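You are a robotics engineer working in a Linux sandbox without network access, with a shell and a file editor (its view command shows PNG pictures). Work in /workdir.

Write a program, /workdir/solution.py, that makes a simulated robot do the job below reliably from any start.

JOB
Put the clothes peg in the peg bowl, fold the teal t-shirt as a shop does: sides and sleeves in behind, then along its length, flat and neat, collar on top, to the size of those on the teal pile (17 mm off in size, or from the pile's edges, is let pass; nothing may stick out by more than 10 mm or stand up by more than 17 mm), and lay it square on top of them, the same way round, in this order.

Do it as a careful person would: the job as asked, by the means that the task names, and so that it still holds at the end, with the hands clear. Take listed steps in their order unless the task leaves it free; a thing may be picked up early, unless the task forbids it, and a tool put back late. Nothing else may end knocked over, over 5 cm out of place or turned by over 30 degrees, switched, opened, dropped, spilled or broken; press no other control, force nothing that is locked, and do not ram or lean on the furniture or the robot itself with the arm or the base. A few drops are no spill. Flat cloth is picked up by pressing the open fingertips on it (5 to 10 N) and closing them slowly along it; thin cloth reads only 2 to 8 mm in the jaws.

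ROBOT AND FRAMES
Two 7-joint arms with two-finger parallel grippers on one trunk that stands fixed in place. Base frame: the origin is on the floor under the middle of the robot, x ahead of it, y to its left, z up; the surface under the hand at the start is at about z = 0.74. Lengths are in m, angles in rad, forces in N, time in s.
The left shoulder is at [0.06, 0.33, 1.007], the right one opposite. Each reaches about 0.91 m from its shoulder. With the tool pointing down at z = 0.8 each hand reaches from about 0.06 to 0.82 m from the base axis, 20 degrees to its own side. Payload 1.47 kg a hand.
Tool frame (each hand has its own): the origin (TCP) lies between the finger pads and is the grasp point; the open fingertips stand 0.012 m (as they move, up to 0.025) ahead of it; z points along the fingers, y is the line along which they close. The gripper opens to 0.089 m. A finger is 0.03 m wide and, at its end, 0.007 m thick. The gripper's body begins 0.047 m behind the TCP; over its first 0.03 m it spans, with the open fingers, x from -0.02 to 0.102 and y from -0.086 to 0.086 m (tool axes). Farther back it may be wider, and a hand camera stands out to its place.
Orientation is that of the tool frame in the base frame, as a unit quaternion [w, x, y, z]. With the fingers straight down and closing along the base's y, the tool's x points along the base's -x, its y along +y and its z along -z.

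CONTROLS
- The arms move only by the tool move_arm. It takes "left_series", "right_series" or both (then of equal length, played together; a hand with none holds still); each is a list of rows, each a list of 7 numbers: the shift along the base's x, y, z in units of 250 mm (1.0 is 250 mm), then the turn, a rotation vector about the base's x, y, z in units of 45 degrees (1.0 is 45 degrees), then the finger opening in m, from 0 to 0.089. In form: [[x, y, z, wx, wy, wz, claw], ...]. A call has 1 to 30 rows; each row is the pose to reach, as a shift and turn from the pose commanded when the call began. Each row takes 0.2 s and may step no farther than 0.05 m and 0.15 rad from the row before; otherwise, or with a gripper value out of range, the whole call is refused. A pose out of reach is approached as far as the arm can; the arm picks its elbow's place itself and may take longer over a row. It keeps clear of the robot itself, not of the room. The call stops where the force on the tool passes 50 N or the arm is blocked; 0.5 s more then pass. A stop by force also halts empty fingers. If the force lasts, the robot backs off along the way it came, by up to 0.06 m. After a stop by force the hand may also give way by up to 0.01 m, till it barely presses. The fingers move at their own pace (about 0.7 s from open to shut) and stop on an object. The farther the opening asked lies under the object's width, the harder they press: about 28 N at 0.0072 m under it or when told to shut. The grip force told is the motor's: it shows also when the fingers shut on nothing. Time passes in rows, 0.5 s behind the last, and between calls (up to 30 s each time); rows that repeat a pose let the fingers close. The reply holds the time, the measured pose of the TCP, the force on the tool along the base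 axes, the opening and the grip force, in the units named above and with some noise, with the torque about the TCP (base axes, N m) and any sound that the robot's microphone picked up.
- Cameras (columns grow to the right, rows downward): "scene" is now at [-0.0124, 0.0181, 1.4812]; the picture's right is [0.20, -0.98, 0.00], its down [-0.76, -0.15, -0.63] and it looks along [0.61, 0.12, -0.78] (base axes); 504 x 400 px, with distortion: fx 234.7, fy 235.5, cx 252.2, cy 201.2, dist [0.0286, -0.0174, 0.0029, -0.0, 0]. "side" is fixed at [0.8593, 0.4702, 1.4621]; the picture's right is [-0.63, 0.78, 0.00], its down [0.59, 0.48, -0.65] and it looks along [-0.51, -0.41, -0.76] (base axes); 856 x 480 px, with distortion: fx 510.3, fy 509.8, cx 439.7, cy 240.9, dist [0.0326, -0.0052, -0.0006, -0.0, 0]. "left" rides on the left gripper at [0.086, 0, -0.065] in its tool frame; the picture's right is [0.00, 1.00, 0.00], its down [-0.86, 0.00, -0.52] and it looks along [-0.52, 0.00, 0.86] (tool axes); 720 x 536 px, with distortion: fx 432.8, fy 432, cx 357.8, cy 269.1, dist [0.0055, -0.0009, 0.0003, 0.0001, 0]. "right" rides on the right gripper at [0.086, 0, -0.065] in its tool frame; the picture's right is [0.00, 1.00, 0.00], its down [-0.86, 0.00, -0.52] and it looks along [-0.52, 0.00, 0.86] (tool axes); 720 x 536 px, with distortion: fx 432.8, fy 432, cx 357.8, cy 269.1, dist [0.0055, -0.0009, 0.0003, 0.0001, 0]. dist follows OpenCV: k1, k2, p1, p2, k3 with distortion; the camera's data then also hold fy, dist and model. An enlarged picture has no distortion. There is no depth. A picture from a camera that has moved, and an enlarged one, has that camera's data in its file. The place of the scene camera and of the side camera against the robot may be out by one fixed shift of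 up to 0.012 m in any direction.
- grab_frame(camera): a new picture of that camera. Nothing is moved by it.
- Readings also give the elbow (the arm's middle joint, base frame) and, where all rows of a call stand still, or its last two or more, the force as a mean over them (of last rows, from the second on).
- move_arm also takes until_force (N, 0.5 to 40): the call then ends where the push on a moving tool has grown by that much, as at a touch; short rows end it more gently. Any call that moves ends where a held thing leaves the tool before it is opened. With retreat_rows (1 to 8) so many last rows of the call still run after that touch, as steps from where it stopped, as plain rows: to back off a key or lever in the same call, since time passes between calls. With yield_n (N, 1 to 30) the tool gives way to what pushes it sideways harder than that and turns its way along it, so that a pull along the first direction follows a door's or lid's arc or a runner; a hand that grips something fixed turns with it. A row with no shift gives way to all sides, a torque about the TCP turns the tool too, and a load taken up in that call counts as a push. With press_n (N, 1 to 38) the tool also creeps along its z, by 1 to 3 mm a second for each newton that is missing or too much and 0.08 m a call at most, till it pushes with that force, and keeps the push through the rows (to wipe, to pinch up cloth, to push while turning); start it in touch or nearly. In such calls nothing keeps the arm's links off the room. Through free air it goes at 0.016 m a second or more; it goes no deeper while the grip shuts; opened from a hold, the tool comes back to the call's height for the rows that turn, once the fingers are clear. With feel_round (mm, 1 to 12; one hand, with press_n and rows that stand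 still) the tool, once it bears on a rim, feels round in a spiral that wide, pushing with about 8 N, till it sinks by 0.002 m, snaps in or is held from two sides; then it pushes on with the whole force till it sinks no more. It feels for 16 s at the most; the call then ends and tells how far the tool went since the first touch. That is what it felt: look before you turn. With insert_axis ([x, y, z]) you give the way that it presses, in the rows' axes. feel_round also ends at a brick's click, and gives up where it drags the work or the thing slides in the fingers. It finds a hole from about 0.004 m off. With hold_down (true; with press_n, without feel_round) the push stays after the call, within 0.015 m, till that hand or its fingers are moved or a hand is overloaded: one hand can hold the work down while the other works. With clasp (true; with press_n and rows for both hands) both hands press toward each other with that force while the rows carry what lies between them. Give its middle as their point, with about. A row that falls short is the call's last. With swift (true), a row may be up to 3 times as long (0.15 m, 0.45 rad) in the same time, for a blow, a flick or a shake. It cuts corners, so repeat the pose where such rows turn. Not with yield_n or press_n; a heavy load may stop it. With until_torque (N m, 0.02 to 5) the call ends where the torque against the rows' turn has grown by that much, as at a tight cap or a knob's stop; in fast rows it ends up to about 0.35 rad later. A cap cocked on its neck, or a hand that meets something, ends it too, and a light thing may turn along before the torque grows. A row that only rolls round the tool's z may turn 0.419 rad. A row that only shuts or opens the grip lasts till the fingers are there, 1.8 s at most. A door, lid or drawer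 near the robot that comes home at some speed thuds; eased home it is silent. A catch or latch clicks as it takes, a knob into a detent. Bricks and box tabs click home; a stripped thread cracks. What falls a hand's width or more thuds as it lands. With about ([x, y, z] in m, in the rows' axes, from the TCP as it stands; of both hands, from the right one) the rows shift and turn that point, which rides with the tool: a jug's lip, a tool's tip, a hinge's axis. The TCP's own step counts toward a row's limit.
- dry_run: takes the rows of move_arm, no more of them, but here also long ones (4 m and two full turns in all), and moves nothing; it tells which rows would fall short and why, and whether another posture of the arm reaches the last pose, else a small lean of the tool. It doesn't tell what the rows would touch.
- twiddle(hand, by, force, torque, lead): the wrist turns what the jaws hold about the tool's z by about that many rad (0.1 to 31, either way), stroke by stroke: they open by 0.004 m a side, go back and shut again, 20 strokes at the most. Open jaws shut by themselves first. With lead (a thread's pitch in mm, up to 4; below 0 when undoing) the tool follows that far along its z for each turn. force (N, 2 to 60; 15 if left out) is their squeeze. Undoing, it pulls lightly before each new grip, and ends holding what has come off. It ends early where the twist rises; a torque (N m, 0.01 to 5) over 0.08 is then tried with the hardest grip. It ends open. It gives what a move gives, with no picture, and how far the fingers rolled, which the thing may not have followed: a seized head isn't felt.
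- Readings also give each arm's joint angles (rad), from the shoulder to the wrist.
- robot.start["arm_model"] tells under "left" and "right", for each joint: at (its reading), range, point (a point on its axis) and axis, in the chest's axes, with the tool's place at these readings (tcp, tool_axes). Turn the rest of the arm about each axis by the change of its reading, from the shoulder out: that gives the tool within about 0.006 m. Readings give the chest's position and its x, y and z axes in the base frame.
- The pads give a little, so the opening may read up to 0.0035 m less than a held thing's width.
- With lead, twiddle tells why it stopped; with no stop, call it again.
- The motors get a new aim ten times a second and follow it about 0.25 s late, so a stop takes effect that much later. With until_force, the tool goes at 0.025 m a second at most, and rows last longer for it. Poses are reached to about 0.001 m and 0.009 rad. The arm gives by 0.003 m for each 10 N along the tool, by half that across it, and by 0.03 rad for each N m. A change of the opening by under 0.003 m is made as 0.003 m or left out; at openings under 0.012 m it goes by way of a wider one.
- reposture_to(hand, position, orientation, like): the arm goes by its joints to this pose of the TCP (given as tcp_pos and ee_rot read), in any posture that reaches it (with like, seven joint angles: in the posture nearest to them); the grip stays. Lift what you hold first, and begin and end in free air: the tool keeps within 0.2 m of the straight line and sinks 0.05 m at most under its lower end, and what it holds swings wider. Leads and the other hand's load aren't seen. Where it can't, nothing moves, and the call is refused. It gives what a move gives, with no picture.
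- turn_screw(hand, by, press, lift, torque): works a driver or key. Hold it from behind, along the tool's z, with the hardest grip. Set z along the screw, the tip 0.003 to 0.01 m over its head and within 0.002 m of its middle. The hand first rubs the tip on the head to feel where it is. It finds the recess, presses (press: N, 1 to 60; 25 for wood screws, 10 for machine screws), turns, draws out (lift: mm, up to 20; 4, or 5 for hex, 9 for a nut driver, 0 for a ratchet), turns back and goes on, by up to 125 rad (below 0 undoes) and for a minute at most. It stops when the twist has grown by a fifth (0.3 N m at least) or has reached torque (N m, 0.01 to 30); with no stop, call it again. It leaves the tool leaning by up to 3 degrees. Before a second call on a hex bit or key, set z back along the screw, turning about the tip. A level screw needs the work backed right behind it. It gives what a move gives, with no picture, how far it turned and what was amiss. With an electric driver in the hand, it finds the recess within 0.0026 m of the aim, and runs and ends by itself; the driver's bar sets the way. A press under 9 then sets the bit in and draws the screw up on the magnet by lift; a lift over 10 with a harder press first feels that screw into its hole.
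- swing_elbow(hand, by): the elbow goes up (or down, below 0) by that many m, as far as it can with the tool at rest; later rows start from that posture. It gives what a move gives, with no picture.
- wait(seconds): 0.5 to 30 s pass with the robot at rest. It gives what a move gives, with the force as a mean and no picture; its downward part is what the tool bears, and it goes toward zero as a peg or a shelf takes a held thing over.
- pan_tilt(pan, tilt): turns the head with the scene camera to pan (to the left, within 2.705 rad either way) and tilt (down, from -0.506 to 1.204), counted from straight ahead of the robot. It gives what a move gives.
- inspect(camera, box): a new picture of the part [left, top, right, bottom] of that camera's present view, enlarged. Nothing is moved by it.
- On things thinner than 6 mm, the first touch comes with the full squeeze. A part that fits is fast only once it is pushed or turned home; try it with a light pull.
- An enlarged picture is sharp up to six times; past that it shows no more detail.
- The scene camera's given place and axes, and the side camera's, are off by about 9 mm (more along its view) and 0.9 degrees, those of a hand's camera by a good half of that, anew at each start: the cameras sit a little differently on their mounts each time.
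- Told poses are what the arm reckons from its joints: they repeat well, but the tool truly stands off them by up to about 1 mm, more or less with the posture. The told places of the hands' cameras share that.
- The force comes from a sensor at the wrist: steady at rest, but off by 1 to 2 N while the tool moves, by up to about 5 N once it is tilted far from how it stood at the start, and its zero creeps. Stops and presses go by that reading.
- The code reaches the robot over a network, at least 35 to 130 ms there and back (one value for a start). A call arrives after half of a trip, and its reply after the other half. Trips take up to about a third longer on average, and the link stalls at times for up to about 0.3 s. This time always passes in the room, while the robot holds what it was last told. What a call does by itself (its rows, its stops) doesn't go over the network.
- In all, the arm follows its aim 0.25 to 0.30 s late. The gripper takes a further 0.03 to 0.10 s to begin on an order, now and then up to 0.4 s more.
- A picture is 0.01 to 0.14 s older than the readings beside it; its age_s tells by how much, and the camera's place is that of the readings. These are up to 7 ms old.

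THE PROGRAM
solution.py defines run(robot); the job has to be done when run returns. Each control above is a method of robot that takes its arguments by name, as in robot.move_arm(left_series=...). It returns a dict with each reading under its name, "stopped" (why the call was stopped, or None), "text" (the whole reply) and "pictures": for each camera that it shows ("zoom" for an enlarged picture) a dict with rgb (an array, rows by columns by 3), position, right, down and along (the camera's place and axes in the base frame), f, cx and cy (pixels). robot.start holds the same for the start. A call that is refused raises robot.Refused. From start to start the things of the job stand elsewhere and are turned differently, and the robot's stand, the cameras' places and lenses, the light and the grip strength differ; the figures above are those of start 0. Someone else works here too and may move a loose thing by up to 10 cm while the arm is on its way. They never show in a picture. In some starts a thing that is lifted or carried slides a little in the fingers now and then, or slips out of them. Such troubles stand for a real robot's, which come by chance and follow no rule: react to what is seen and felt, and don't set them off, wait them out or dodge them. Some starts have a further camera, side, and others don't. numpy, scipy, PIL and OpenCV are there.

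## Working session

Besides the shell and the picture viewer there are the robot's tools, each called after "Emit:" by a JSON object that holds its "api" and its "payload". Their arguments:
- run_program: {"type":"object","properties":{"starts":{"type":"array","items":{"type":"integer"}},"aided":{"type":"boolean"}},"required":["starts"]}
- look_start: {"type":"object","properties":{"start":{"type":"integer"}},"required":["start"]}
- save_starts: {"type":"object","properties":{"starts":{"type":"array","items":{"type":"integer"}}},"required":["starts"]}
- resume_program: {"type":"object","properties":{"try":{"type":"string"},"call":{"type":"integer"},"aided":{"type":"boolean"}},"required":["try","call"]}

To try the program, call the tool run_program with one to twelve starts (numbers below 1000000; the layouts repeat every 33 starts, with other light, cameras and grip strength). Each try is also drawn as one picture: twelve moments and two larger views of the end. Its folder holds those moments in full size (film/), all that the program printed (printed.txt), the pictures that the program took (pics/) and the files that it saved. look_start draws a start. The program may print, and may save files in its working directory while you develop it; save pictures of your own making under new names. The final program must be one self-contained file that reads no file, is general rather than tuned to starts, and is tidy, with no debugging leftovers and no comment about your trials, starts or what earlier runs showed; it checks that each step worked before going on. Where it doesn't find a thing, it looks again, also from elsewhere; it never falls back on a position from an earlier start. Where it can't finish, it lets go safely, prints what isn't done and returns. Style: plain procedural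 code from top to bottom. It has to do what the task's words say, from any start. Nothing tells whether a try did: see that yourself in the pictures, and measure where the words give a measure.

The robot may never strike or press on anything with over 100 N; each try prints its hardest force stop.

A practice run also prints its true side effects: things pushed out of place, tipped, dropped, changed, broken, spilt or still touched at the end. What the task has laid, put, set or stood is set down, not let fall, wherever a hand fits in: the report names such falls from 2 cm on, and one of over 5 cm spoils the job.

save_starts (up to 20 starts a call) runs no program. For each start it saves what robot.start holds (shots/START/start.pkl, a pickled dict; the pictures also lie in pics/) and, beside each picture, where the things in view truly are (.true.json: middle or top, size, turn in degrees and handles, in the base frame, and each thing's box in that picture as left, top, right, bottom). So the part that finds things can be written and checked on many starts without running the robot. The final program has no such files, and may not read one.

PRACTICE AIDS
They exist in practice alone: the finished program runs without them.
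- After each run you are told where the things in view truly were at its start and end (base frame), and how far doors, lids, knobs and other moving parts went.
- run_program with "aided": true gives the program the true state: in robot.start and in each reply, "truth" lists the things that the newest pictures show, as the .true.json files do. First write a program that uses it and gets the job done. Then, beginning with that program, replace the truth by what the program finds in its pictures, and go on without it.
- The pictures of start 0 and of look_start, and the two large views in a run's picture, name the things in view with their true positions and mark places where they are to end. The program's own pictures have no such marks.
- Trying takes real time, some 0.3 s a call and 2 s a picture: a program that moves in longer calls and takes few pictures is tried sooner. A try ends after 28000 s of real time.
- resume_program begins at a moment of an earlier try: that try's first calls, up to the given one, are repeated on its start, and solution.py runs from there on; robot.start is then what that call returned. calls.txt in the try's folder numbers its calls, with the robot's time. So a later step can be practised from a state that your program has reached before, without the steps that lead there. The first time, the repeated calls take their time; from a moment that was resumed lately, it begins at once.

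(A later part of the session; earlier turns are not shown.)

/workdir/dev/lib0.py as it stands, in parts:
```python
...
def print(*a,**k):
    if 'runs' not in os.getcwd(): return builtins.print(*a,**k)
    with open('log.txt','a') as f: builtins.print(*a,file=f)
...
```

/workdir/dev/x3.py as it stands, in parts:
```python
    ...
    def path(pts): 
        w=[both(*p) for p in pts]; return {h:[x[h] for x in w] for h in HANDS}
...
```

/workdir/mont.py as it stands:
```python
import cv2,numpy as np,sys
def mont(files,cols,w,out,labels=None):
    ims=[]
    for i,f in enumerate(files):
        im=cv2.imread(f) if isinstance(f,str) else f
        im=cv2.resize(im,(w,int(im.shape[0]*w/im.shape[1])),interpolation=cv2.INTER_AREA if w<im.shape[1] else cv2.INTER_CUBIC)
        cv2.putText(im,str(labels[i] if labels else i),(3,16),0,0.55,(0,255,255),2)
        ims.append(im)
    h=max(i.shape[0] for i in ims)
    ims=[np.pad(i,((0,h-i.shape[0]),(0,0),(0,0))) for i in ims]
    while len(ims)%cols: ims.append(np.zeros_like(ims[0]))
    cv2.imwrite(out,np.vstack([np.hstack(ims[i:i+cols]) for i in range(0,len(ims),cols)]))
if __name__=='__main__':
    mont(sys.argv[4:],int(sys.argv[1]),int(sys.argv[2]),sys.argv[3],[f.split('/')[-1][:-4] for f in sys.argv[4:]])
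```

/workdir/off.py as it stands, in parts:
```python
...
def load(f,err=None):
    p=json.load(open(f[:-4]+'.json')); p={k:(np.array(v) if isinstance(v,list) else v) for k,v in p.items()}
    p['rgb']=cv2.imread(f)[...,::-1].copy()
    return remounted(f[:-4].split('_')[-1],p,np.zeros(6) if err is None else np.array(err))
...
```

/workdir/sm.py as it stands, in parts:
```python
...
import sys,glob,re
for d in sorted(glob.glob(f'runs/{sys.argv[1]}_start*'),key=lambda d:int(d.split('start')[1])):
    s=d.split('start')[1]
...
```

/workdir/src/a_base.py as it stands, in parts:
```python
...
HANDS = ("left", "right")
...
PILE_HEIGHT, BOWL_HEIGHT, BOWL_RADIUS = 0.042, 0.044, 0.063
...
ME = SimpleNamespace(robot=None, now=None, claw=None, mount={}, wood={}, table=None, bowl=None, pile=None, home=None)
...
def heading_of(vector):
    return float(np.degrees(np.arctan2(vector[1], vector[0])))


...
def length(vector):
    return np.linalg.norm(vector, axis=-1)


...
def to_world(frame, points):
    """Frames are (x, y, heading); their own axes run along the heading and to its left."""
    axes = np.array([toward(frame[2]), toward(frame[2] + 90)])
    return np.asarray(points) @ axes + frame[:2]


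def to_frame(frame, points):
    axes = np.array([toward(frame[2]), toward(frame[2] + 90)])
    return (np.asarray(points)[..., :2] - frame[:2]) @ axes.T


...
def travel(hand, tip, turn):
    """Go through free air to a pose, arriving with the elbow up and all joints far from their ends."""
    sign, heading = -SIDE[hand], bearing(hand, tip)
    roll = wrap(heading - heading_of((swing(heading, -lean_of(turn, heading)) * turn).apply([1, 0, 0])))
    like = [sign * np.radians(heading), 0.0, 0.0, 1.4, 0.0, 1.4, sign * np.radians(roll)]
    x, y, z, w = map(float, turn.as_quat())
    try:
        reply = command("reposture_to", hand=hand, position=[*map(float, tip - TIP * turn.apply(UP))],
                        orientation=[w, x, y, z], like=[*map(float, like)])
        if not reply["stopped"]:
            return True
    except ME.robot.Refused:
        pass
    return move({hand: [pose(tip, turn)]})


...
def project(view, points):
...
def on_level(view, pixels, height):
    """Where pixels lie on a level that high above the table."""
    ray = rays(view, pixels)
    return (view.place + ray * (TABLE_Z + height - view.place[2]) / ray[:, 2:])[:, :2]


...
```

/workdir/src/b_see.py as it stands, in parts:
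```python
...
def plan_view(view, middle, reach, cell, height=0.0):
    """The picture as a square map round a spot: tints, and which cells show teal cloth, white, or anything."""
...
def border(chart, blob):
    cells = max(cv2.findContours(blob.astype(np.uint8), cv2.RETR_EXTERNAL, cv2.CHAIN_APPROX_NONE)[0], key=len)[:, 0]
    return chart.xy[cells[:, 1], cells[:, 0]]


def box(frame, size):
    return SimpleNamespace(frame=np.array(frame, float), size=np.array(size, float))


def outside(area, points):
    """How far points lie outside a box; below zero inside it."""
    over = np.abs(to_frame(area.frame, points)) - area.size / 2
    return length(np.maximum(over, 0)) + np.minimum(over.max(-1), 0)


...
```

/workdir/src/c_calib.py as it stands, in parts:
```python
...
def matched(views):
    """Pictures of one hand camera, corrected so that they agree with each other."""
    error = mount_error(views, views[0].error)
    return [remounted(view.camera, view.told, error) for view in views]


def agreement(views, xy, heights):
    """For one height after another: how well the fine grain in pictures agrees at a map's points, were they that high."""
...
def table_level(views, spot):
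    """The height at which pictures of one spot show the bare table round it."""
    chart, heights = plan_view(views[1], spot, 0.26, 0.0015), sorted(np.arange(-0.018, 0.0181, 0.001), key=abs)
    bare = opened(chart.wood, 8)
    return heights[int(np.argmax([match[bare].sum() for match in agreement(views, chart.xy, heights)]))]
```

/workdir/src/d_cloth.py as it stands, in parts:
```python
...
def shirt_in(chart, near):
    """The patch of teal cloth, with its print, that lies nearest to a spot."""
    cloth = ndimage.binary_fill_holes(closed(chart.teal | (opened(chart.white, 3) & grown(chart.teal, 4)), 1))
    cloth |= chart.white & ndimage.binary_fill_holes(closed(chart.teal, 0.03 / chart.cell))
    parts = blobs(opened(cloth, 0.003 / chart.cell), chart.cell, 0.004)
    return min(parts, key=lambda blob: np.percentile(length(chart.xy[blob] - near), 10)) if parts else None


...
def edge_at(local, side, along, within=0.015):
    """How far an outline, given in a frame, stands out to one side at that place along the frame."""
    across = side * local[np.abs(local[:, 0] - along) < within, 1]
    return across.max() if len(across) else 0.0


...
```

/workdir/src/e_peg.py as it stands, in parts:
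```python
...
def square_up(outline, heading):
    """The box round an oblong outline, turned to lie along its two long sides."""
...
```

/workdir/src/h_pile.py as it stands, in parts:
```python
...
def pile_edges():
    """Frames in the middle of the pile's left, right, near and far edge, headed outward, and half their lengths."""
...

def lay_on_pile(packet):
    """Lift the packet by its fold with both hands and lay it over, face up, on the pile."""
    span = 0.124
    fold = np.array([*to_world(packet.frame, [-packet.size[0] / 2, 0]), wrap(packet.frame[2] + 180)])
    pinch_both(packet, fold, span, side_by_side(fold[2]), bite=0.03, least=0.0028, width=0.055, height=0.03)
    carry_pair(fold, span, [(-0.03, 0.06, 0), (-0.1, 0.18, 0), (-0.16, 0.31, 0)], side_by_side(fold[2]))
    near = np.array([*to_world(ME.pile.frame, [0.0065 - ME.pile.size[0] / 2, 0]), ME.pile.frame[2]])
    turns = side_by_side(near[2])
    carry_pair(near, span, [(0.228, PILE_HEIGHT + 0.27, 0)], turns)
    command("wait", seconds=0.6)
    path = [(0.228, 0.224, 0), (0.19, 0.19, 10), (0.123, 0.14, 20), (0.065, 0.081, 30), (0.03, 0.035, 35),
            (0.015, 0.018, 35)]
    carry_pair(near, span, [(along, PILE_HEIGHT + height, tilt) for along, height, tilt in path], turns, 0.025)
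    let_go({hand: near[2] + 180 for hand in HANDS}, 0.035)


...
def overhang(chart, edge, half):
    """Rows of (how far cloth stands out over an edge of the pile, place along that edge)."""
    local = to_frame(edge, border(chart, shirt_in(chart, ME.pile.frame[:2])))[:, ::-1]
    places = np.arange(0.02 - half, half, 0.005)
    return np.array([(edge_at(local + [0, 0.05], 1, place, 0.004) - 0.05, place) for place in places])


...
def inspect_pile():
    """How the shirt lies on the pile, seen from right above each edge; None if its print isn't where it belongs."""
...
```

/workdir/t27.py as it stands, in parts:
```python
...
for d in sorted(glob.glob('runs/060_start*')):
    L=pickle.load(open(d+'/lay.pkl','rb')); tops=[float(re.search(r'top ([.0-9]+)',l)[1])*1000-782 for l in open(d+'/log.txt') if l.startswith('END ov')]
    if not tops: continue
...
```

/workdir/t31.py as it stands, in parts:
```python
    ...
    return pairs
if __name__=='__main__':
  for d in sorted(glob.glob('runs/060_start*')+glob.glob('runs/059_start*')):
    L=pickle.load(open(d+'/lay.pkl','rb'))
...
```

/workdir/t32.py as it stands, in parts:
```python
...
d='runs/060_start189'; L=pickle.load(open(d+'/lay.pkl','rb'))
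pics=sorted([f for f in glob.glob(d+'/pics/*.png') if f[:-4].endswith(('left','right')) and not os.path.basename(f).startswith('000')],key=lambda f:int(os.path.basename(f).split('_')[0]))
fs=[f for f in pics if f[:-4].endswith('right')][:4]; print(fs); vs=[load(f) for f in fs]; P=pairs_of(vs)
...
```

View /workdir/runs/061_start200/film.png

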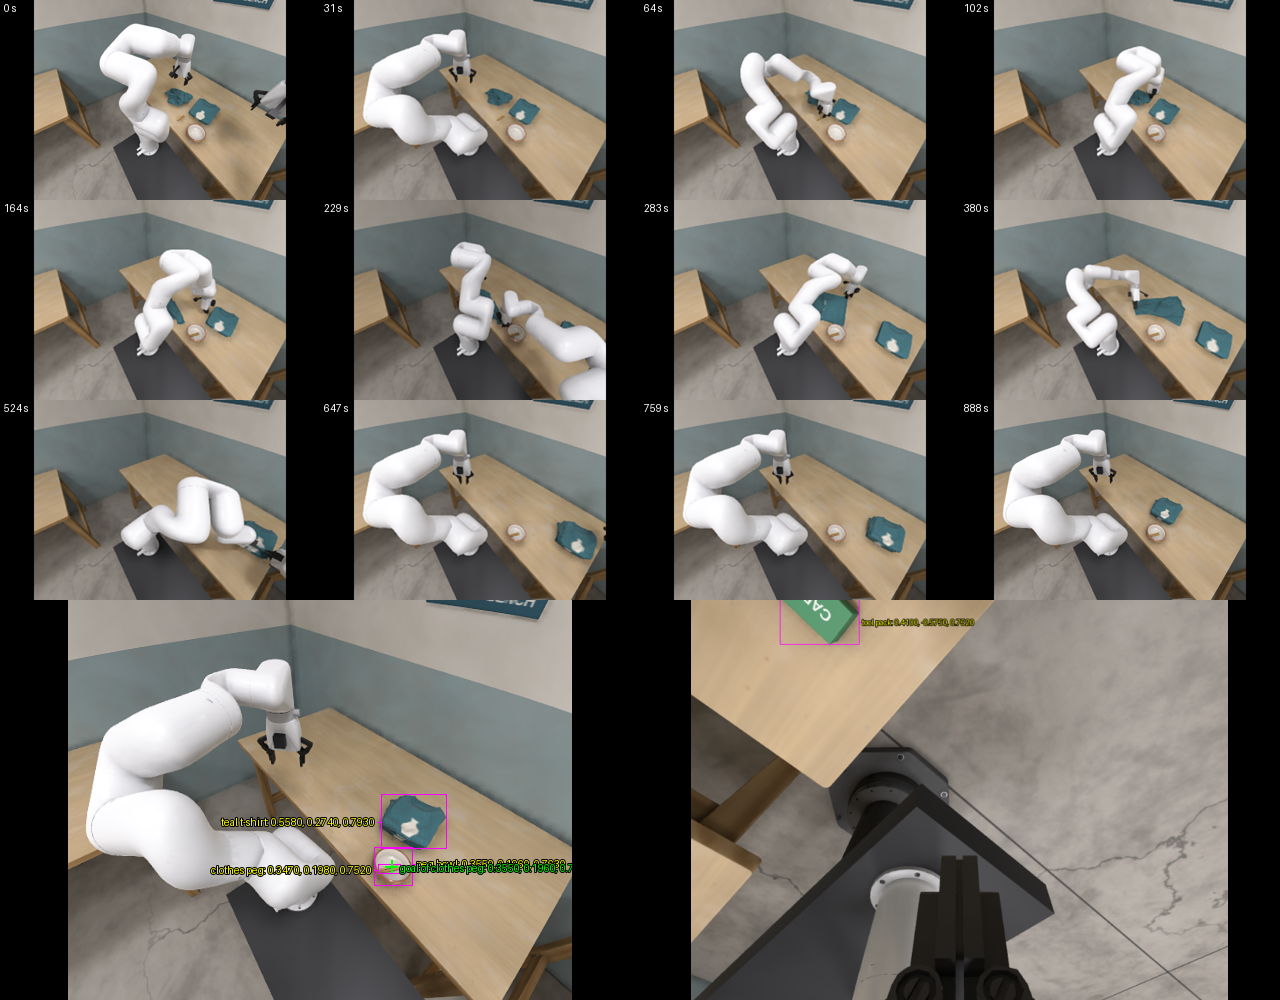

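```bash
cd /workdir; cat > un.py <<'EOF'
"""un.py RUN px cols [starts] : offline replay of the inspections of unaided runs; draws the last state"""
from off import *
import off,re
def hand_pics(d):
    return sorted([f for f in glob.glob(d+'/pics/*.png') if f[:-4].endswith(('left','right')) and not os.path.basename(f).startswith('000')],key=lambda f:int(os.path.basename(f).split('_')[0]))
def light(f):
    p=json.load(open(f[:-4]+'.json')); return np.array(p['position']),np.array(p['along'])
def setup(d):
    if os.path.exists(d+'/un.pkl'): return pickle.load(open(d+'/un.pkl','rb'))
    pics=hand_pics(d); mount={}; ME.wood={}
    for h in HANDS:
        vs=matched([load(f) for f in [f for f in pics if f[:-4].endswith(h)][:6]])
        spot=on_level(vs[4],[vs[4].lens[:2,2]],0)[0]; mount[h]=vs[0].error+[0,0,table_level(vs,spot),0,0,0]
    S=[]; 
    for f in pics:
        p,a=light(f); r=(0.74-p[2])/a[2]; S.append([*(p+a*r)[:2],r])
    S=np.array(S); ins=[]
    for i in range(len(pics)-3):
        s=S[i:i+4,:2]
        if np.all(np.abs(S[i:i+4,2]-0.38)<0.012) and abs(length(s[0]-s[1])-0.14)<0.02 and abs(length(s[2]-s[3])-0.18)<0.025 and length(s[0]+s[1]-s[2]-s[3])<0.03:
            ins.append((pics[i:i+4],box([*(s[:2].mean(0)),heading_of(s[0]-s[1])-90],[length(s[2]-s[3])+0.04,length(s[0]-s[1])+0.04])))
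    R=dict(mount=mount,wood=dict(ME.wood),ins=ins,pics=pics); pickle.dump(R,open(d+'/un.pkl','wb')); return R
def L(f,R): return load(f,R['mount'][f[:-4].split('_')[-1]])
def top(v,P,px,h=0.055,r=0.16):
    g=np.linspace(r,-r,px); U,V=np.meshgrid(g,g,indexing='ij')
    uv=project(v,np.dstack([to_world(P.frame,np.stack([U,V],-1)),np.full(U.shape,0.74+h)])).astype(np.float32)
    im=cv2.remap(v.rgb[...,::-1].copy(),uv,None,cv2.INTER_CUBIC); im=np.uint8(255*(im/255.)**(1/1.3))
    f=lambda u,w:(int(round((r-w)/2/r*px)),int(round((r-u)/2/r*px)))
    for m,c in((0,(0,255,255)),(0.01,(0,0,255))):
        a,b=0.1095+m,0.09+m
        for su in(1,-1):
            for sv in(1,-1): cv2.polylines(im,[np.array([f(su*(a-0.02),sv*b),f(su*a,sv*b),f(su*a,sv*(b-0.02))])],False,c,1)
    return im
def judge(files,P,R):
    N=[]; off.note=lambda *a:N.append(a); off.clear_way=lambda h:0; it=iter([L(f,R) for f in files]); off.look=lambda *a:next(it); ME.pile=P; ME.wood=dict(R['wood'])
    st=inspect_pile()
    if st is None: return 'None'
    n=N[-1]; return f"out{[round(r[:,0].max()*1000) for r in st.edges]} col {n[-4]*1000:.0f} top {n[-2]*1000:.0f}/{n[-1]*1000:.0f} {'ok' if st.passes else 'NO'}".replace(', ',',')
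if __name__=='__main__':
    ims=[]; px=int(sys.argv[2])
    for d in sorted(glob.glob(f'runs/{sys.argv[1]}_start*')):
        s=d.split('start')[1]
        if len(sys.argv)>4 and s not in sys.argv[4].split(','): continue
        R=setup(d)
        if not R['ins']: print(s,'no inspection'); continue
        files,P=R['ins'][-1]; after=len(R['pics'])-1-R['pics'].index(files[-1])
        print(s,[int(os.path.basename(f[0]).split('_')[0]) for f,_ in R['ins']],'after',after,judge(files,P,R),flush=True)
        v=L(files[2],R); a=top(v,P,px); b=top(L(files[3],R),P,px); im=np.vstack([b[:px//2],a[px//2:]])
        if after:
            v=L(R['pics'][-1],R); Q=box([*on_level(v,[v.lens[:2,2]],0)[0],P.frame[2]],P.size); cv2.putText(im,s,(3,18),0,0.6,(0,255,255),2); ims.append(im); im=top(v,Q,px); s+=' back'
        cv2.putText(im,s,(3,18),0,0.6,(0,255,255),2); ims.append(im)
    c=int(sys.argv[3]); ims+=[ims[0]*0]*(-len(ims)%c)
    cv2.imwrite('v/a.png',np.vstack([np.hstack(ims[i:i+c]) for i in range(0,len(ims),c)]))
EOF
time python3 un.py 061 280 5; nproc; uptime
```

```text
198 [346, 360, 417, 436, 465, 485] after 0 out[9,5,4,6] col 5 top 36/25 ok
199 [355, 412, 432] after 8 out[-1,5,4,3] col 3 top 34/24 ok
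200 [318, 333, 390, 412, 426, 445] after 15 out[8,9,9,4] col 1 top 33/23 ok
203 [421, 435, 492, 516, 533, 551, 568, 584, 604, 895, 951, 979, 1008, 1034, 1054, 1079, 1099, 1125, 1454, 1509] after 0 out[2,-1,6,3] col 2 top 32/24 ok
204 [291, 349, 363, 387, 407, 427] after 0 out[6,8,6,7] col 2 top 37/23 ok
206 [367, 382, 439, 466, 486, 509, 531, 557, 579, 1107, 1163, 1175, 1192, 1203] after 6 out[-3,1,6,2] col 1 top 34/26 ok
210 [454, 511, 525, 539, 552] after 5 out[6,4,5,7] col -6 top 33/22 ok
213 [465, 480, 537, 551] after 4 out[2,3,7,5] col -4 top 29/22 ok
223 [768, 782, 838] after 10 out[-2,4,9,3] col 3 top 33/22 ok
225 [314, 372] after 0 out[-2,0,3,4] col -5 top 31/24 ok
226 [423, 479, 508, 531, 557] after 0 out[-1,7,8,3] col 1 top 35/27 ok
228 [326, 383, 398, 416, 445, 462, 482, 496] after 0 out[1,7,6,3] col -1 top 35/22 ok
2
 14:46:19 up 17:35,  0 users,  load average: 0.88, 0.30, 0.11
real	1m28.871s
user	1m40.788s
sys	0m6.620s
```

View /workdir/v/a.png

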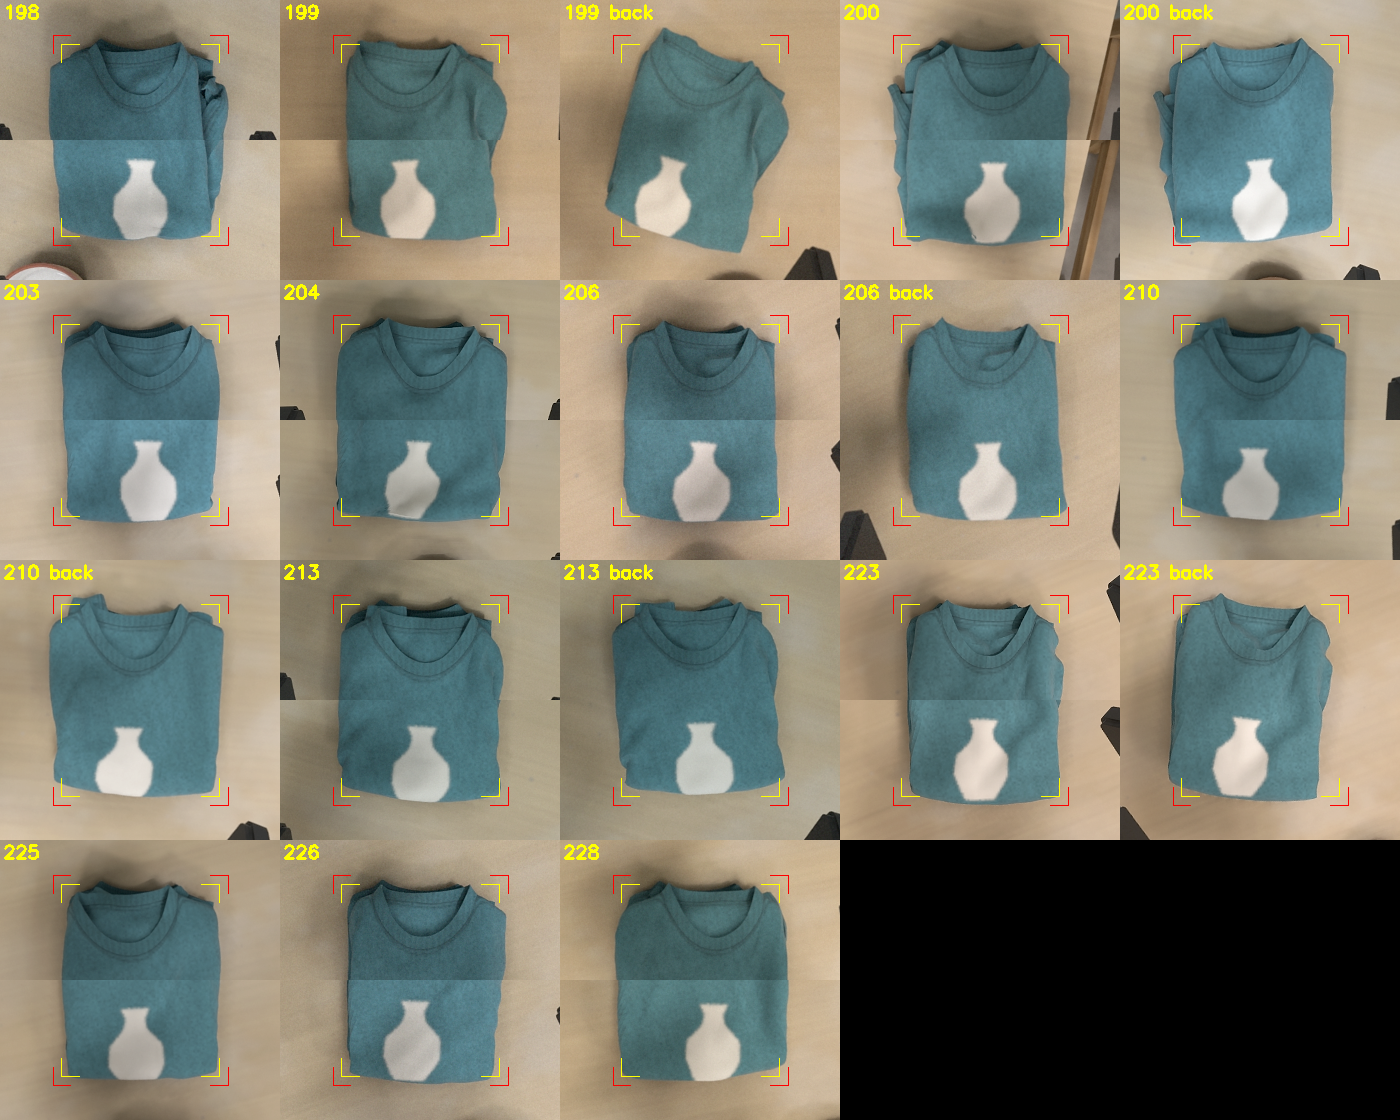

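```bash
cd /workdir; cat > un2.py <<'EOF'
from un import *
import off
from multiprocessing import Pool
def work(d):
    R=setup(d); out=[]
    for files,P in R['ins']:
        N=[]; off.note=lambda *a:N.append(a); off.clear_way=lambda h:0; it=iter([L(f,R) for f in files]); off.look=lambda *a:next(it); ME.pile=P; ME.wood=dict(R['wood'])
        S=[]; rel=off.relief
        def r2(v): S.append(rel(v)); return S[-1]
        off.relief=r2; st=inspect_pile(); off.relief=rel
        out.append(dict(files=files,P=P,st=st,n=N[-1] if N else None,surface=S[0].astype(np.float32) if S else None))
    pickle.dump(out,open(d+'/ins.pkl','wb'))
if __name__=='__main__':
    cv2.setNumThreads(1)
    with Pool(2) as p: p.map(work,sorted(glob.glob(f'runs/{sys.argv[1]}_start*')),1)
EOF
time OMP_NUM_THREADS=1 OPENBLAS_NUM_THREADS=1 python3 un2.py 061; cat > un3.py <<'EOF'
from un import *
for d in sorted(glob.glob(f'runs/{sys.argv[1]}_start*')):
    o=d[-3:]+' '
    for e in pickle.load(open(d+'/ins.pkl','rb')):
        st,n=e['st'],e['n']
        o+=' | None' if st is None else f" | {','.join(str(round(r[:,0].max()*1000)) for r in st.edges[:3])} c{n[-4]*1000:.0f} {n[-2]*1000:.0f}/{n[-1]*1000:.0f}{'*' if st.passes else ''}"
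    print(o)
EOF
python3 un3.py 061
```

```text
198  | 15,13,-3 c11 44/32 | 17,13,-1 c3 38/28 | 18,17,8 c4 34/24 | 11,7,9 c3 41/26 | 19,7,8 c6 32/23 | 9,5,4 c5 36/25*
199  | -2,-1,0 c3 49/32 | -1,1,5 c3 39/24 | -1,5,4 c3 34/24*
200  | 13,13,3 c11 39/32 | 17,15,7 c3 39/25 | 13,13,13 c0 31/22 | 12,11,13 c-1 36/22 | 14,11,15 c-0 32/22 | 8,9,9 c1 33/23*
203  | 19,2,1 c13 45/31 | 18,15,5 c4 38/27 | 19,17,9 c3 34/23 | 13,12,5 c2 33/22 | 11,12,5 c2 34/23 | 10,13,5 c2 34/23 | 14,10,5 c3 36/23 | 14,17,5 c3 34/23 | 14,13,7 c3 34/24 | 27,20,5 c7 38/23 | 28,23,13 c9 37/19 | 29,17,8 c7 42/20 | 27,22,15 c7 32/19 | 28,15,7 c6 35/20 | 29,19,12 c7 30/20 | 29,15,11 c7 35/21 | 30,19,13 c8 30/20 | 30,13,10 c7 35/21 | 1,-1,3 c3 40/33 | 2,-1,6 c2 32/24*
204  | 8,10,3 c1 38/29 | 10,12,14 c-2 30/22 | 10,9,11 c3 31/22 | 5,7,7 c1 37/22* | 10,6,11 c0 30/23 | 6,8,6 c2 37/23*
206  | 19,3,1 c33 39/28 | 13,11,20 c8 38/25 | 17,11,21 c10 27/18 | 13,10,20 c10 41/21 | 13,10,20 c9 29/20 | 11,14,22 c11 37/20 | 12,12,22 c9 29/20 | 10,13,21 c11 35/20 | 10,14,21 c10 30/20 | -4,2,6 c3 42/31 | -4,2,12 c-0 33/25 | -4,2,5 c1 37/24* | -3,1,10 c-0 34/26* | -3,1,6 c1 34/26*
210  | 5,13,2 c-4 39/31 | 5,13,5 c-8 34/23 | 6,12,5 c-7 33/23 | 6,10,6 c-6 30/22 | 6,4,5 c-6 33/22*
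213  | 2,2,8 c-12 41/28 | 2,3,7 c-5 37/26* | 4,4,11 c-12 30/22 | 2,3,7 c-4 29/22*
223  | -2,2,1 c8 44/34 | -2,1,5 c5 40/30 | -2,4,9 c3 33/22*
225  | -1,-1,2 c-4 41/32 | -2,0,3 c-5 31/24*
226  | 0,-2,2 c5 51/35 | -1,0,8 c4 39/27 | 0,2,8 c4 36/27* | 0,5,8 c4 37/27* | -1,7,8 c1 35/27*
228  | 7,13,3 c1 38/29 | 6,17,8 c-3 32/25 | 9,17,5 c2 30/23 | 1,13,5 c-0 38/24 | 11,17,6 c-1 28/22 | 2,12,6 c-1 37/24 | 9,12,6 c-3 30/22 | 1,7,6 c-1 35/22*
real	2m5.497s
user	3m49.369s
sys	0m5.948s
```

```bash
cd /workdir; cat > un4.py <<'EOF'
from un import *
ims=[]; px=int(sys.argv[2]); which=sys.argv[4].split(',') if len(sys.argv)>4 else None
for d in sorted(glob.glob(f'runs/{sys.argv[1]}_start*')):
    R=setup(d); I=pickle.load(open(d+'/ins.pkl','rb')); pics=R['pics']; last=-99; k=0
    rs=[(0.74-light(f)[0][2])/light(f)[1][2] for f in pics]
    for e in I:
        i=pics.index(e['files'][0]); new=i-last>4; last=i
        if not new: continue
        tag=d[-3:]+'abcd'[k]; k+=1
        if which and tag not in which: continue
        j=max(j for j in range(i) if 0.37<rs[j]<0.3985); s=max(s for s in range(j) if rs[s]>0.47); ME.wood=dict(R['wood']); row=[]; txt=tag
        flat=s
        for q,h,r in((s,0.012,0.24),(j,0.018,0.16)):
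            v=L(pics[q],R); c=on_level(v,[v.lens[:2,2]],0)[0]; ch=plan_view(v,c,0.33,0.0015,h); ch.teal&=outside(e['P'],ch.xy)>0.02; b=shirt_in(ch,c); ol=border(ch,b)
            ax=np.linalg.eigh(np.cov(ch.xy[b].T))[1][:,1]; B=square_up(ol,heading_of(ax*np.sign(ax[0]))); txt+=f' {B.size[0]*1000:.0f}x{B.size[1]*1000:.0f}'
            im=top(v,B,int(px*1.0),h,r); row.append(im[:,px//4:-px//4] if r>0.2 else im[:,px//8:-px//8])
        a=top(L(e['files'][2],R),e['P'],px); b=top(L(e['files'][3],R),e['P'],px); row.append(np.vstack([b[:px//2],a[px//2:]])[:,px//16:-px//16])
        im=np.ascontiguousarray(np.hstack(row)); cv2.putText(im,txt,(3,14),0,0.5,(0,255,255),1); ims.append(im)
c=int(sys.argv[3]); ims+=[ims[0]*0]*(-len(ims)%c)
cv2.imwrite('v/a.png',np.vstack([np.hstack(ims[i:i+c]) for i in range(0,len(ims),c)]))
EOF
python3 un4.py 061 256 3
```

```text
(no output)
```

View /workdir/v/a.png

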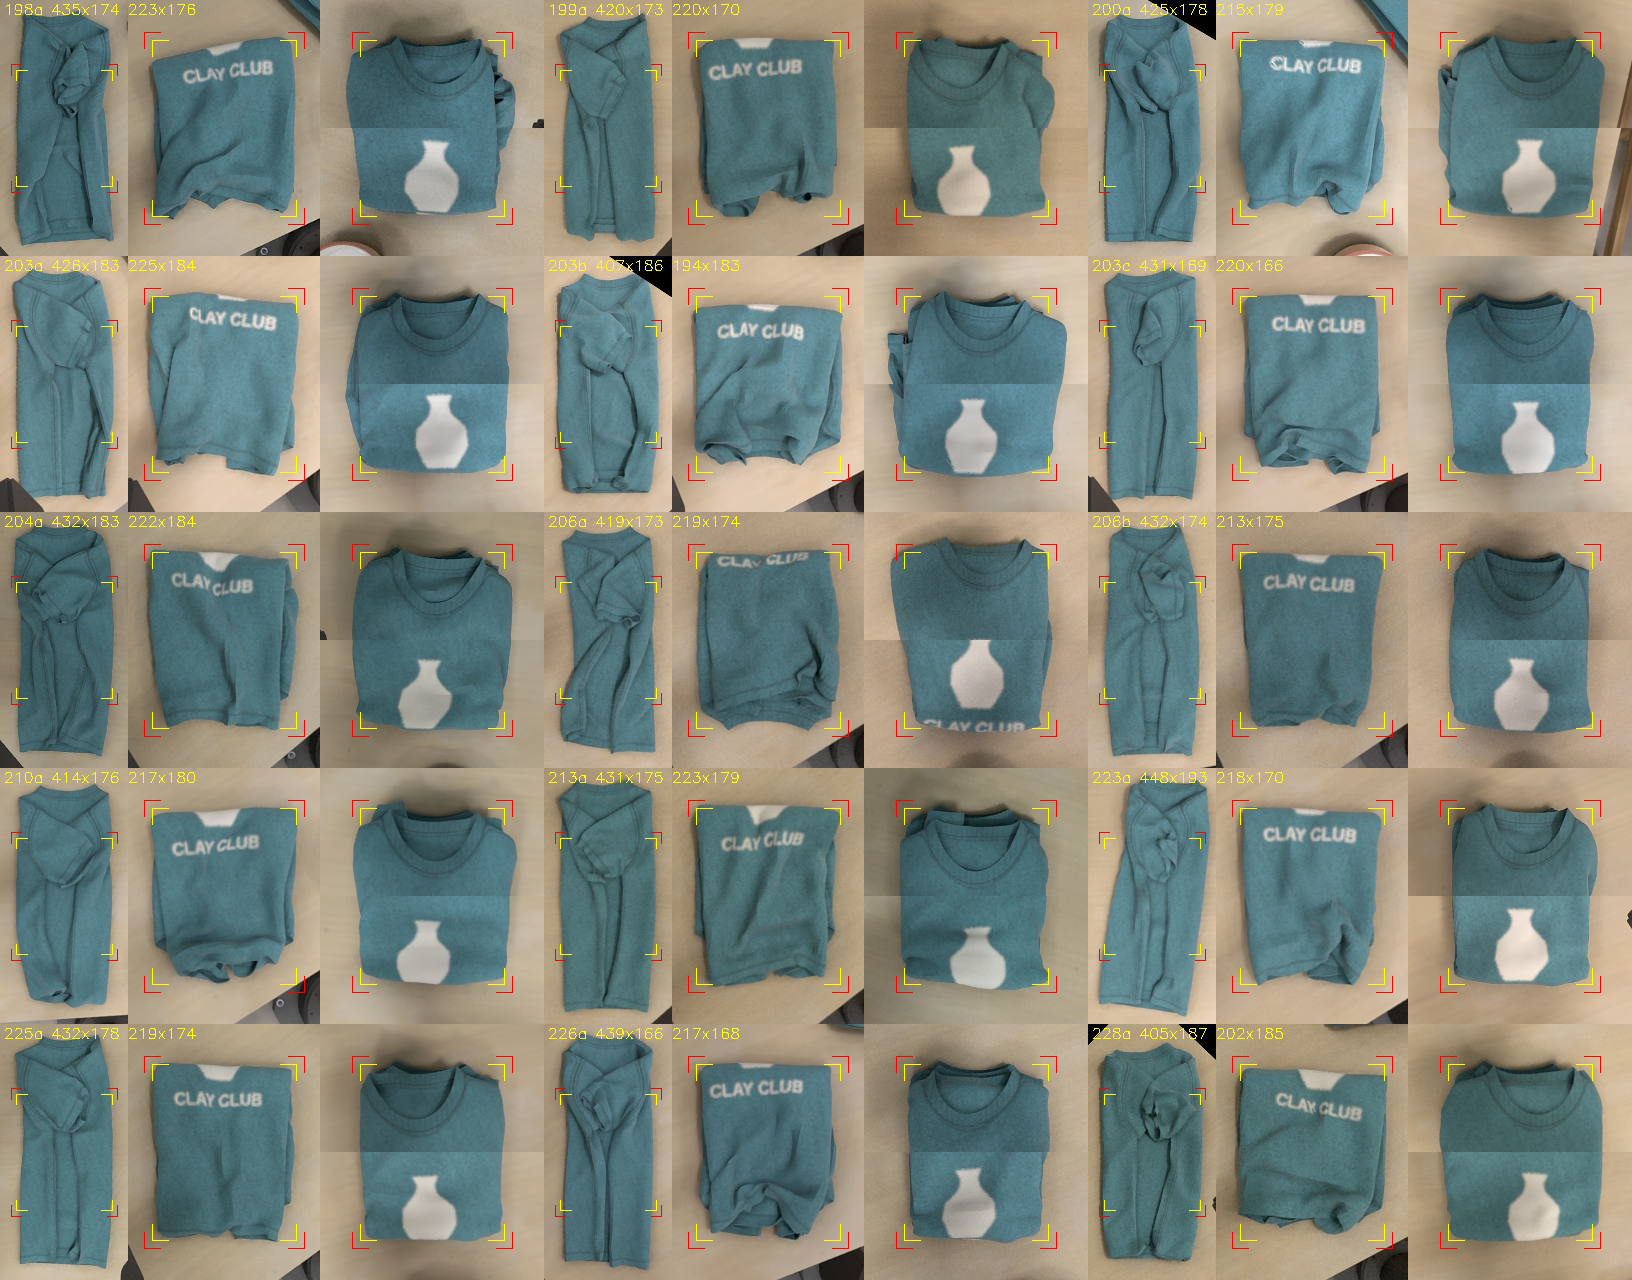

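```bash
cd /workdir; cat > t34.py <<'EOF'
from un import *
import re
rows=[]
for d in sorted(glob.glob('runs/060_start*')+glob.glob('runs/059_start*')):
    sides=[]; k=0; first=False; boxes=[]; w=None
    for l in open(d+'/log.txt'):
        if '] spread hem' in l: w=re.findall(r'\[([-\d., ]+)\]',l)[-1]
        if '] side' in l: sides.append([eval('['+x+']') for x in re.findall(r'\[([-\d., e]+)\]',l)[1:]])
        if '] box' in l: boxes.append([float(x) for x in re.findall(r'[-\d.]+',l.split('box')[1])])
        if l.startswith('lay_on_pile'): first=True
        if '] over' in l and first:
            first=False; E=[np.array(eval('['+x+']'))*1000 for x in re.findall(r'\[([-\d., e]+)\]',l)[1:]]
            W=(np.array(sides[-1][-1])+sides[-2][-1])*1000
            print(d[-3:]+'abc'[k],'flat',w,'W',np.round(W).astype(int),'pk',round(boxes[-1][4]*1000),'lay',round(E[0].max()+E[1].max())); k+=1
for d in sorted(glob.glob('runs/061_start*')):
    R=setup(d); I=pickle.load(open(d+'/ins.pkl','rb')); pics=R['pics']; last=-99; k=0
    rs=[(0.74-light(f)[0][2])/light(f)[1][2] for f in pics]
    for e in I:
        i=pics.index(e['files'][0]); new=i-last>4; last=i
        if not new: continue
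        tag=d[-3:]+'abcd'[k]; k+=1
        j=max(j for j in range(i) if 0.37<rs[j]<0.3985); s=max(s for s in range(j) if rs[s]>0.47); ME.wood=dict(R['wood'])
        v=L(pics[s],R); c=on_level(v,[v.lens[:2,2]],0)[0]; ch=plan_view(v,c,0.33,0.0015,0.008); ch.teal&=outside(e['P'],ch.xy)>0.02; b=shirt_in(ch,c); ol=border(ch,b)
        ax=np.linalg.eigh(np.cov(ch.xy[b].T))[1][:,1]; B=square_up(ol,heading_of(ax*np.sign(ax[0]))); lo=to_frame(B.frame,ol)+[B.size[0]/2-0.435,0]+[0.435,0]
        W=[edge_at(lo,1,a+B.size[0]-0.435,0.008)+edge_at(lo,-1,a+B.size[0]-0.435,0.008) for a in (0.04,0.1,0.17,0.24,0.31,0.38)]
        print(tag,'len',round(B.size[0]*1000),'W',np.round(np.array(W)*1000).astype(int),'lay',round(1000*(e['st'].edges[0][:,0].max()+e['st'].edges[1][:,0].max())))
EOF
python3 t34.py
```

```text
103a flat 0.0, 0.028 W [165 174 177 176 176 165] pk 184 lay 8
132a flat 0.0, 0.032 W [163 171 170 169 171 167] pk 176 lay 7
132b flat 0.0, 0.028 W [159 172 178 173 167 153] pk 182 lay 4
133a flat 0.001, 0.036 W [160 160 161 162 159 155] pk 171 lay -5
140a flat 0.0, 0.027 W [157 159 157 155 150 139] pk 164 lay -2
141a flat 0.0, 0.023 W [153 158 166 170 168 168] pk 188 lay 7
144a flat 0.001, 0.035 W [152 156 158 164 164 163] pk 187 lay 5
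150a flat 0.0, 0.019 W [160 163 163 168 172 167] pk 180 lay 17
154a flat 0.0, 0.045 W [170 172 166 168 169 165] pk 185 lay 19
157a flat 0.0, 0.041 W [162 168 167 170 165 158] pk 183 lay 10
161a flat 0.0, 0.032 W [154 170 176 172 173 166] pk 179 lay 16
163a flat 0.0, 0.044 W [162 160 157 161 165 154] pk 169 lay 13
163b flat 0.0, 0.035 W [159 155 149 152 160 151] pk 166 lay 2
170a flat 0.0, 0.032 W [155 161 158 163 174 157] pk 178 lay -3
170b flat 0.002, 0.033 W [153 167 169 170 162 166] pk 181 lay 9
171a flat 0.002, 0.028 W [161 163 168 170 176 170] pk 189 lay 12
171b flat 0.005, 0.023 W [155 163 171 178 169 156] pk 194 lay 21
172a flat 0.0, 0.018 W [164 170 171 173 169 167] pk 179 lay 1
172b flat 0.001, 0.023 W [156 158 161 160 167 175] pk 173 lay 6
176a flat 0.0, 0.032 W [163 167 165 164 165 159] pk 176 lay 23
179a flat 0.0, 0.036 W [160 170 177 172 164 150] pk 183 lay 8
181a flat 0.0, 0.041 W [160 171 164 164 162 151] pk 164 lay 13
184a flat 0.0, 0.034 W [163 170 171 173 168 152] pk 181 lay 4
184b flat 0.0, 0.025 W [158 174 180 177 175 169] pk 192 lay 29
186a flat 0.001, 0.054 W [156 163 173 171 173 166] pk 179 lay 5
186b flat 0.0, 0.036 W [160 170 179 179 167 169] pk 189 lay 11
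189a flat 0.0, 0.021 W [155 162 169 171 175 179] pk 177 lay 21
189b flat 0.0, 0.03 W [151 155 168 164 164 150] pk 186 lay 11
191a flat 0.0, 0.022 W [159 161 161 160 163 152] pk 163 lay 1
191b flat 0.0, 0.023 W [166 164 176 181 174 162] pk 183 lay 7
197a flat 0.0, 0.023 W [157 165 168 166 157 152] pk 168 lay 2
198a len 439 W [173 171 167 162 164 161] lay 28
199a len 425 W [162 166 165 160 154 163] lay -3
200a len 428 W [165 170 176 172 166 163] lay 26
203a len 429 W [149 171 178 177 174 167] lay 21
203b len 411 W [159 174 186 186 182 159] lay 47
203c len 435 W [159 164 166 160 160 164] lay 0
204a len 436 W [164 168 169 173 175 175] lay 19
206a len 422 W [171 169 147 145 157 164] lay 22
206b len 435 W [154 166 175 170 162 146] lay -1
210a len 417 W [142 161 175 177 173 162] lay 18
213a len 435 W [158 164 174 174 171 167] lay 4
223a len 451 W [169 170 171 162  91 111] lay 0
225a len 435 W [165 166 170 164 165 166] lay -2
226a len 443 W [159 161 162 158 156 163] lay -2
228a len 409 W [157 176 183 185 187 180] lay 21
```

```bash
cd /workdir; cat > t35.py <<'EOF'
from un import *
from multiprocessing import Pool
def cases():
    C=[]
    for d in sorted(glob.glob('runs/061_start*')):
        R=setup(d); I=pickle.load(open(d+'/ins.pkl','rb'))
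        for k in sorted({len(I)-1}|({0,8,17} if d.endswith('203') else {0} if d[-3:] in('198','200','225') else set())):
            C.append(dict(name=d[-3:]+'_%d'%k,files=I[k]['files'],mount=R['mount'],pile=I[k]['P'],wood=R['wood']))
    return C+[x for x in pickle.load(open('tops2.pkl','rb')) if x['name'][-2:]=='_2']
def work(c):
    vs=[load(f,c['mount'][f[:-4].split('_')[-1]]) for f in c['files']]; ME.pile=c['pile']; ME.wood=dict(c['wood']); m=matched(vs)
    local, heights = np.moveaxis(np.mgrid[-0.13:0.13:0.001, -0.12:0.12:0.001], 0, -1), np.arange(0, 0.065, 0.001)
    base = PILE_HEIGHT + table_level(m, ME.pile.frame[:2])
    c['vol']=np.array([np.float16(x) for x in agreement(m, to_world(ME.pile.frame, local), base + heights)])
    c['charts']=[plan_view(view, ME.pile.frame[:2], 0.22, 0.001, PILE_HEIGHT + 0.01) for view in vs]
    c['edges']=[overhang(ch,*e) for ch,e in zip(c['charts'],pile_edges())]
    c['charts']=[SimpleNamespace(teal=x.teal,white=x.white,cell=x.cell,xy=np.float32(x.xy)) for x in c['charts']]
    a,b=top(vs[0],c['pile'],260,r=0.13),top(vs[1],c['pile'],260,r=0.13); c['im']=np.hstack([a[:,:130],b[:,130:]])[:,10:-10]
    pickle.dump(c,open(f'v/case_{c["name"]}.pkl','wb'))
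if __name__=='__main__':
    cv2.setNumThreads(1)
    with Pool(2) as p: p.map(work,cases(),1)
EOF
time OMP_NUM_THREADS=1 OPENBLAS_NUM_THREADS=1 python3 t35.py
cat > t36.py <<'EOF'
from off import *
ims=[]
for f in sorted(glob.glob('v/case_*.pkl')):
    c=pickle.load(open(f,'rb')); M=np.array([cv2.GaussianBlur(np.float32(m),(0,0),sigmaX=2.5,sigmaY=7) for m in c['vol']]); H=M.argmax(0); best=M.max(0)
    sure=best>0.35*np.median(best[130:200,60:180]); im=cv2.applyColorMap(np.uint8(np.clip(H/42*255,0,255)),cv2.COLORMAP_TURBO); im[~sure]=128
    im=np.ascontiguousarray(im[::-1,::-1])
    for side,rows in zip((1,-1),c['edges']):
        for o,p in rows:
            al=-side*p; ac=side*(c['pile'].size[1]/2+o); cv2.circle(im,(int(round(119-ac*1000)),int(round(129-al*1000))),1,(255,255,255),-1)
    t=np.ascontiguousarray(np.hstack([c['im'],im])); cv2.putText(t,c['name'],(3,16),0,0.6,(0,255,255),2); ims.append(cv2.resize(t,None,fx=0.72,fy=0.72,interpolation=cv2.INTER_AREA))
ims+=[ims[0]*0]*(-len(ims)%5); cv2.imwrite('v/a.png',np.vstack([np.hstack(ims[i:i+5]) for i in range(0,len(ims),5)]))
EOF
python3 t36.py
```

```text
real	0m54.400s
user	1m32.982s
sys	0m11.634s
```

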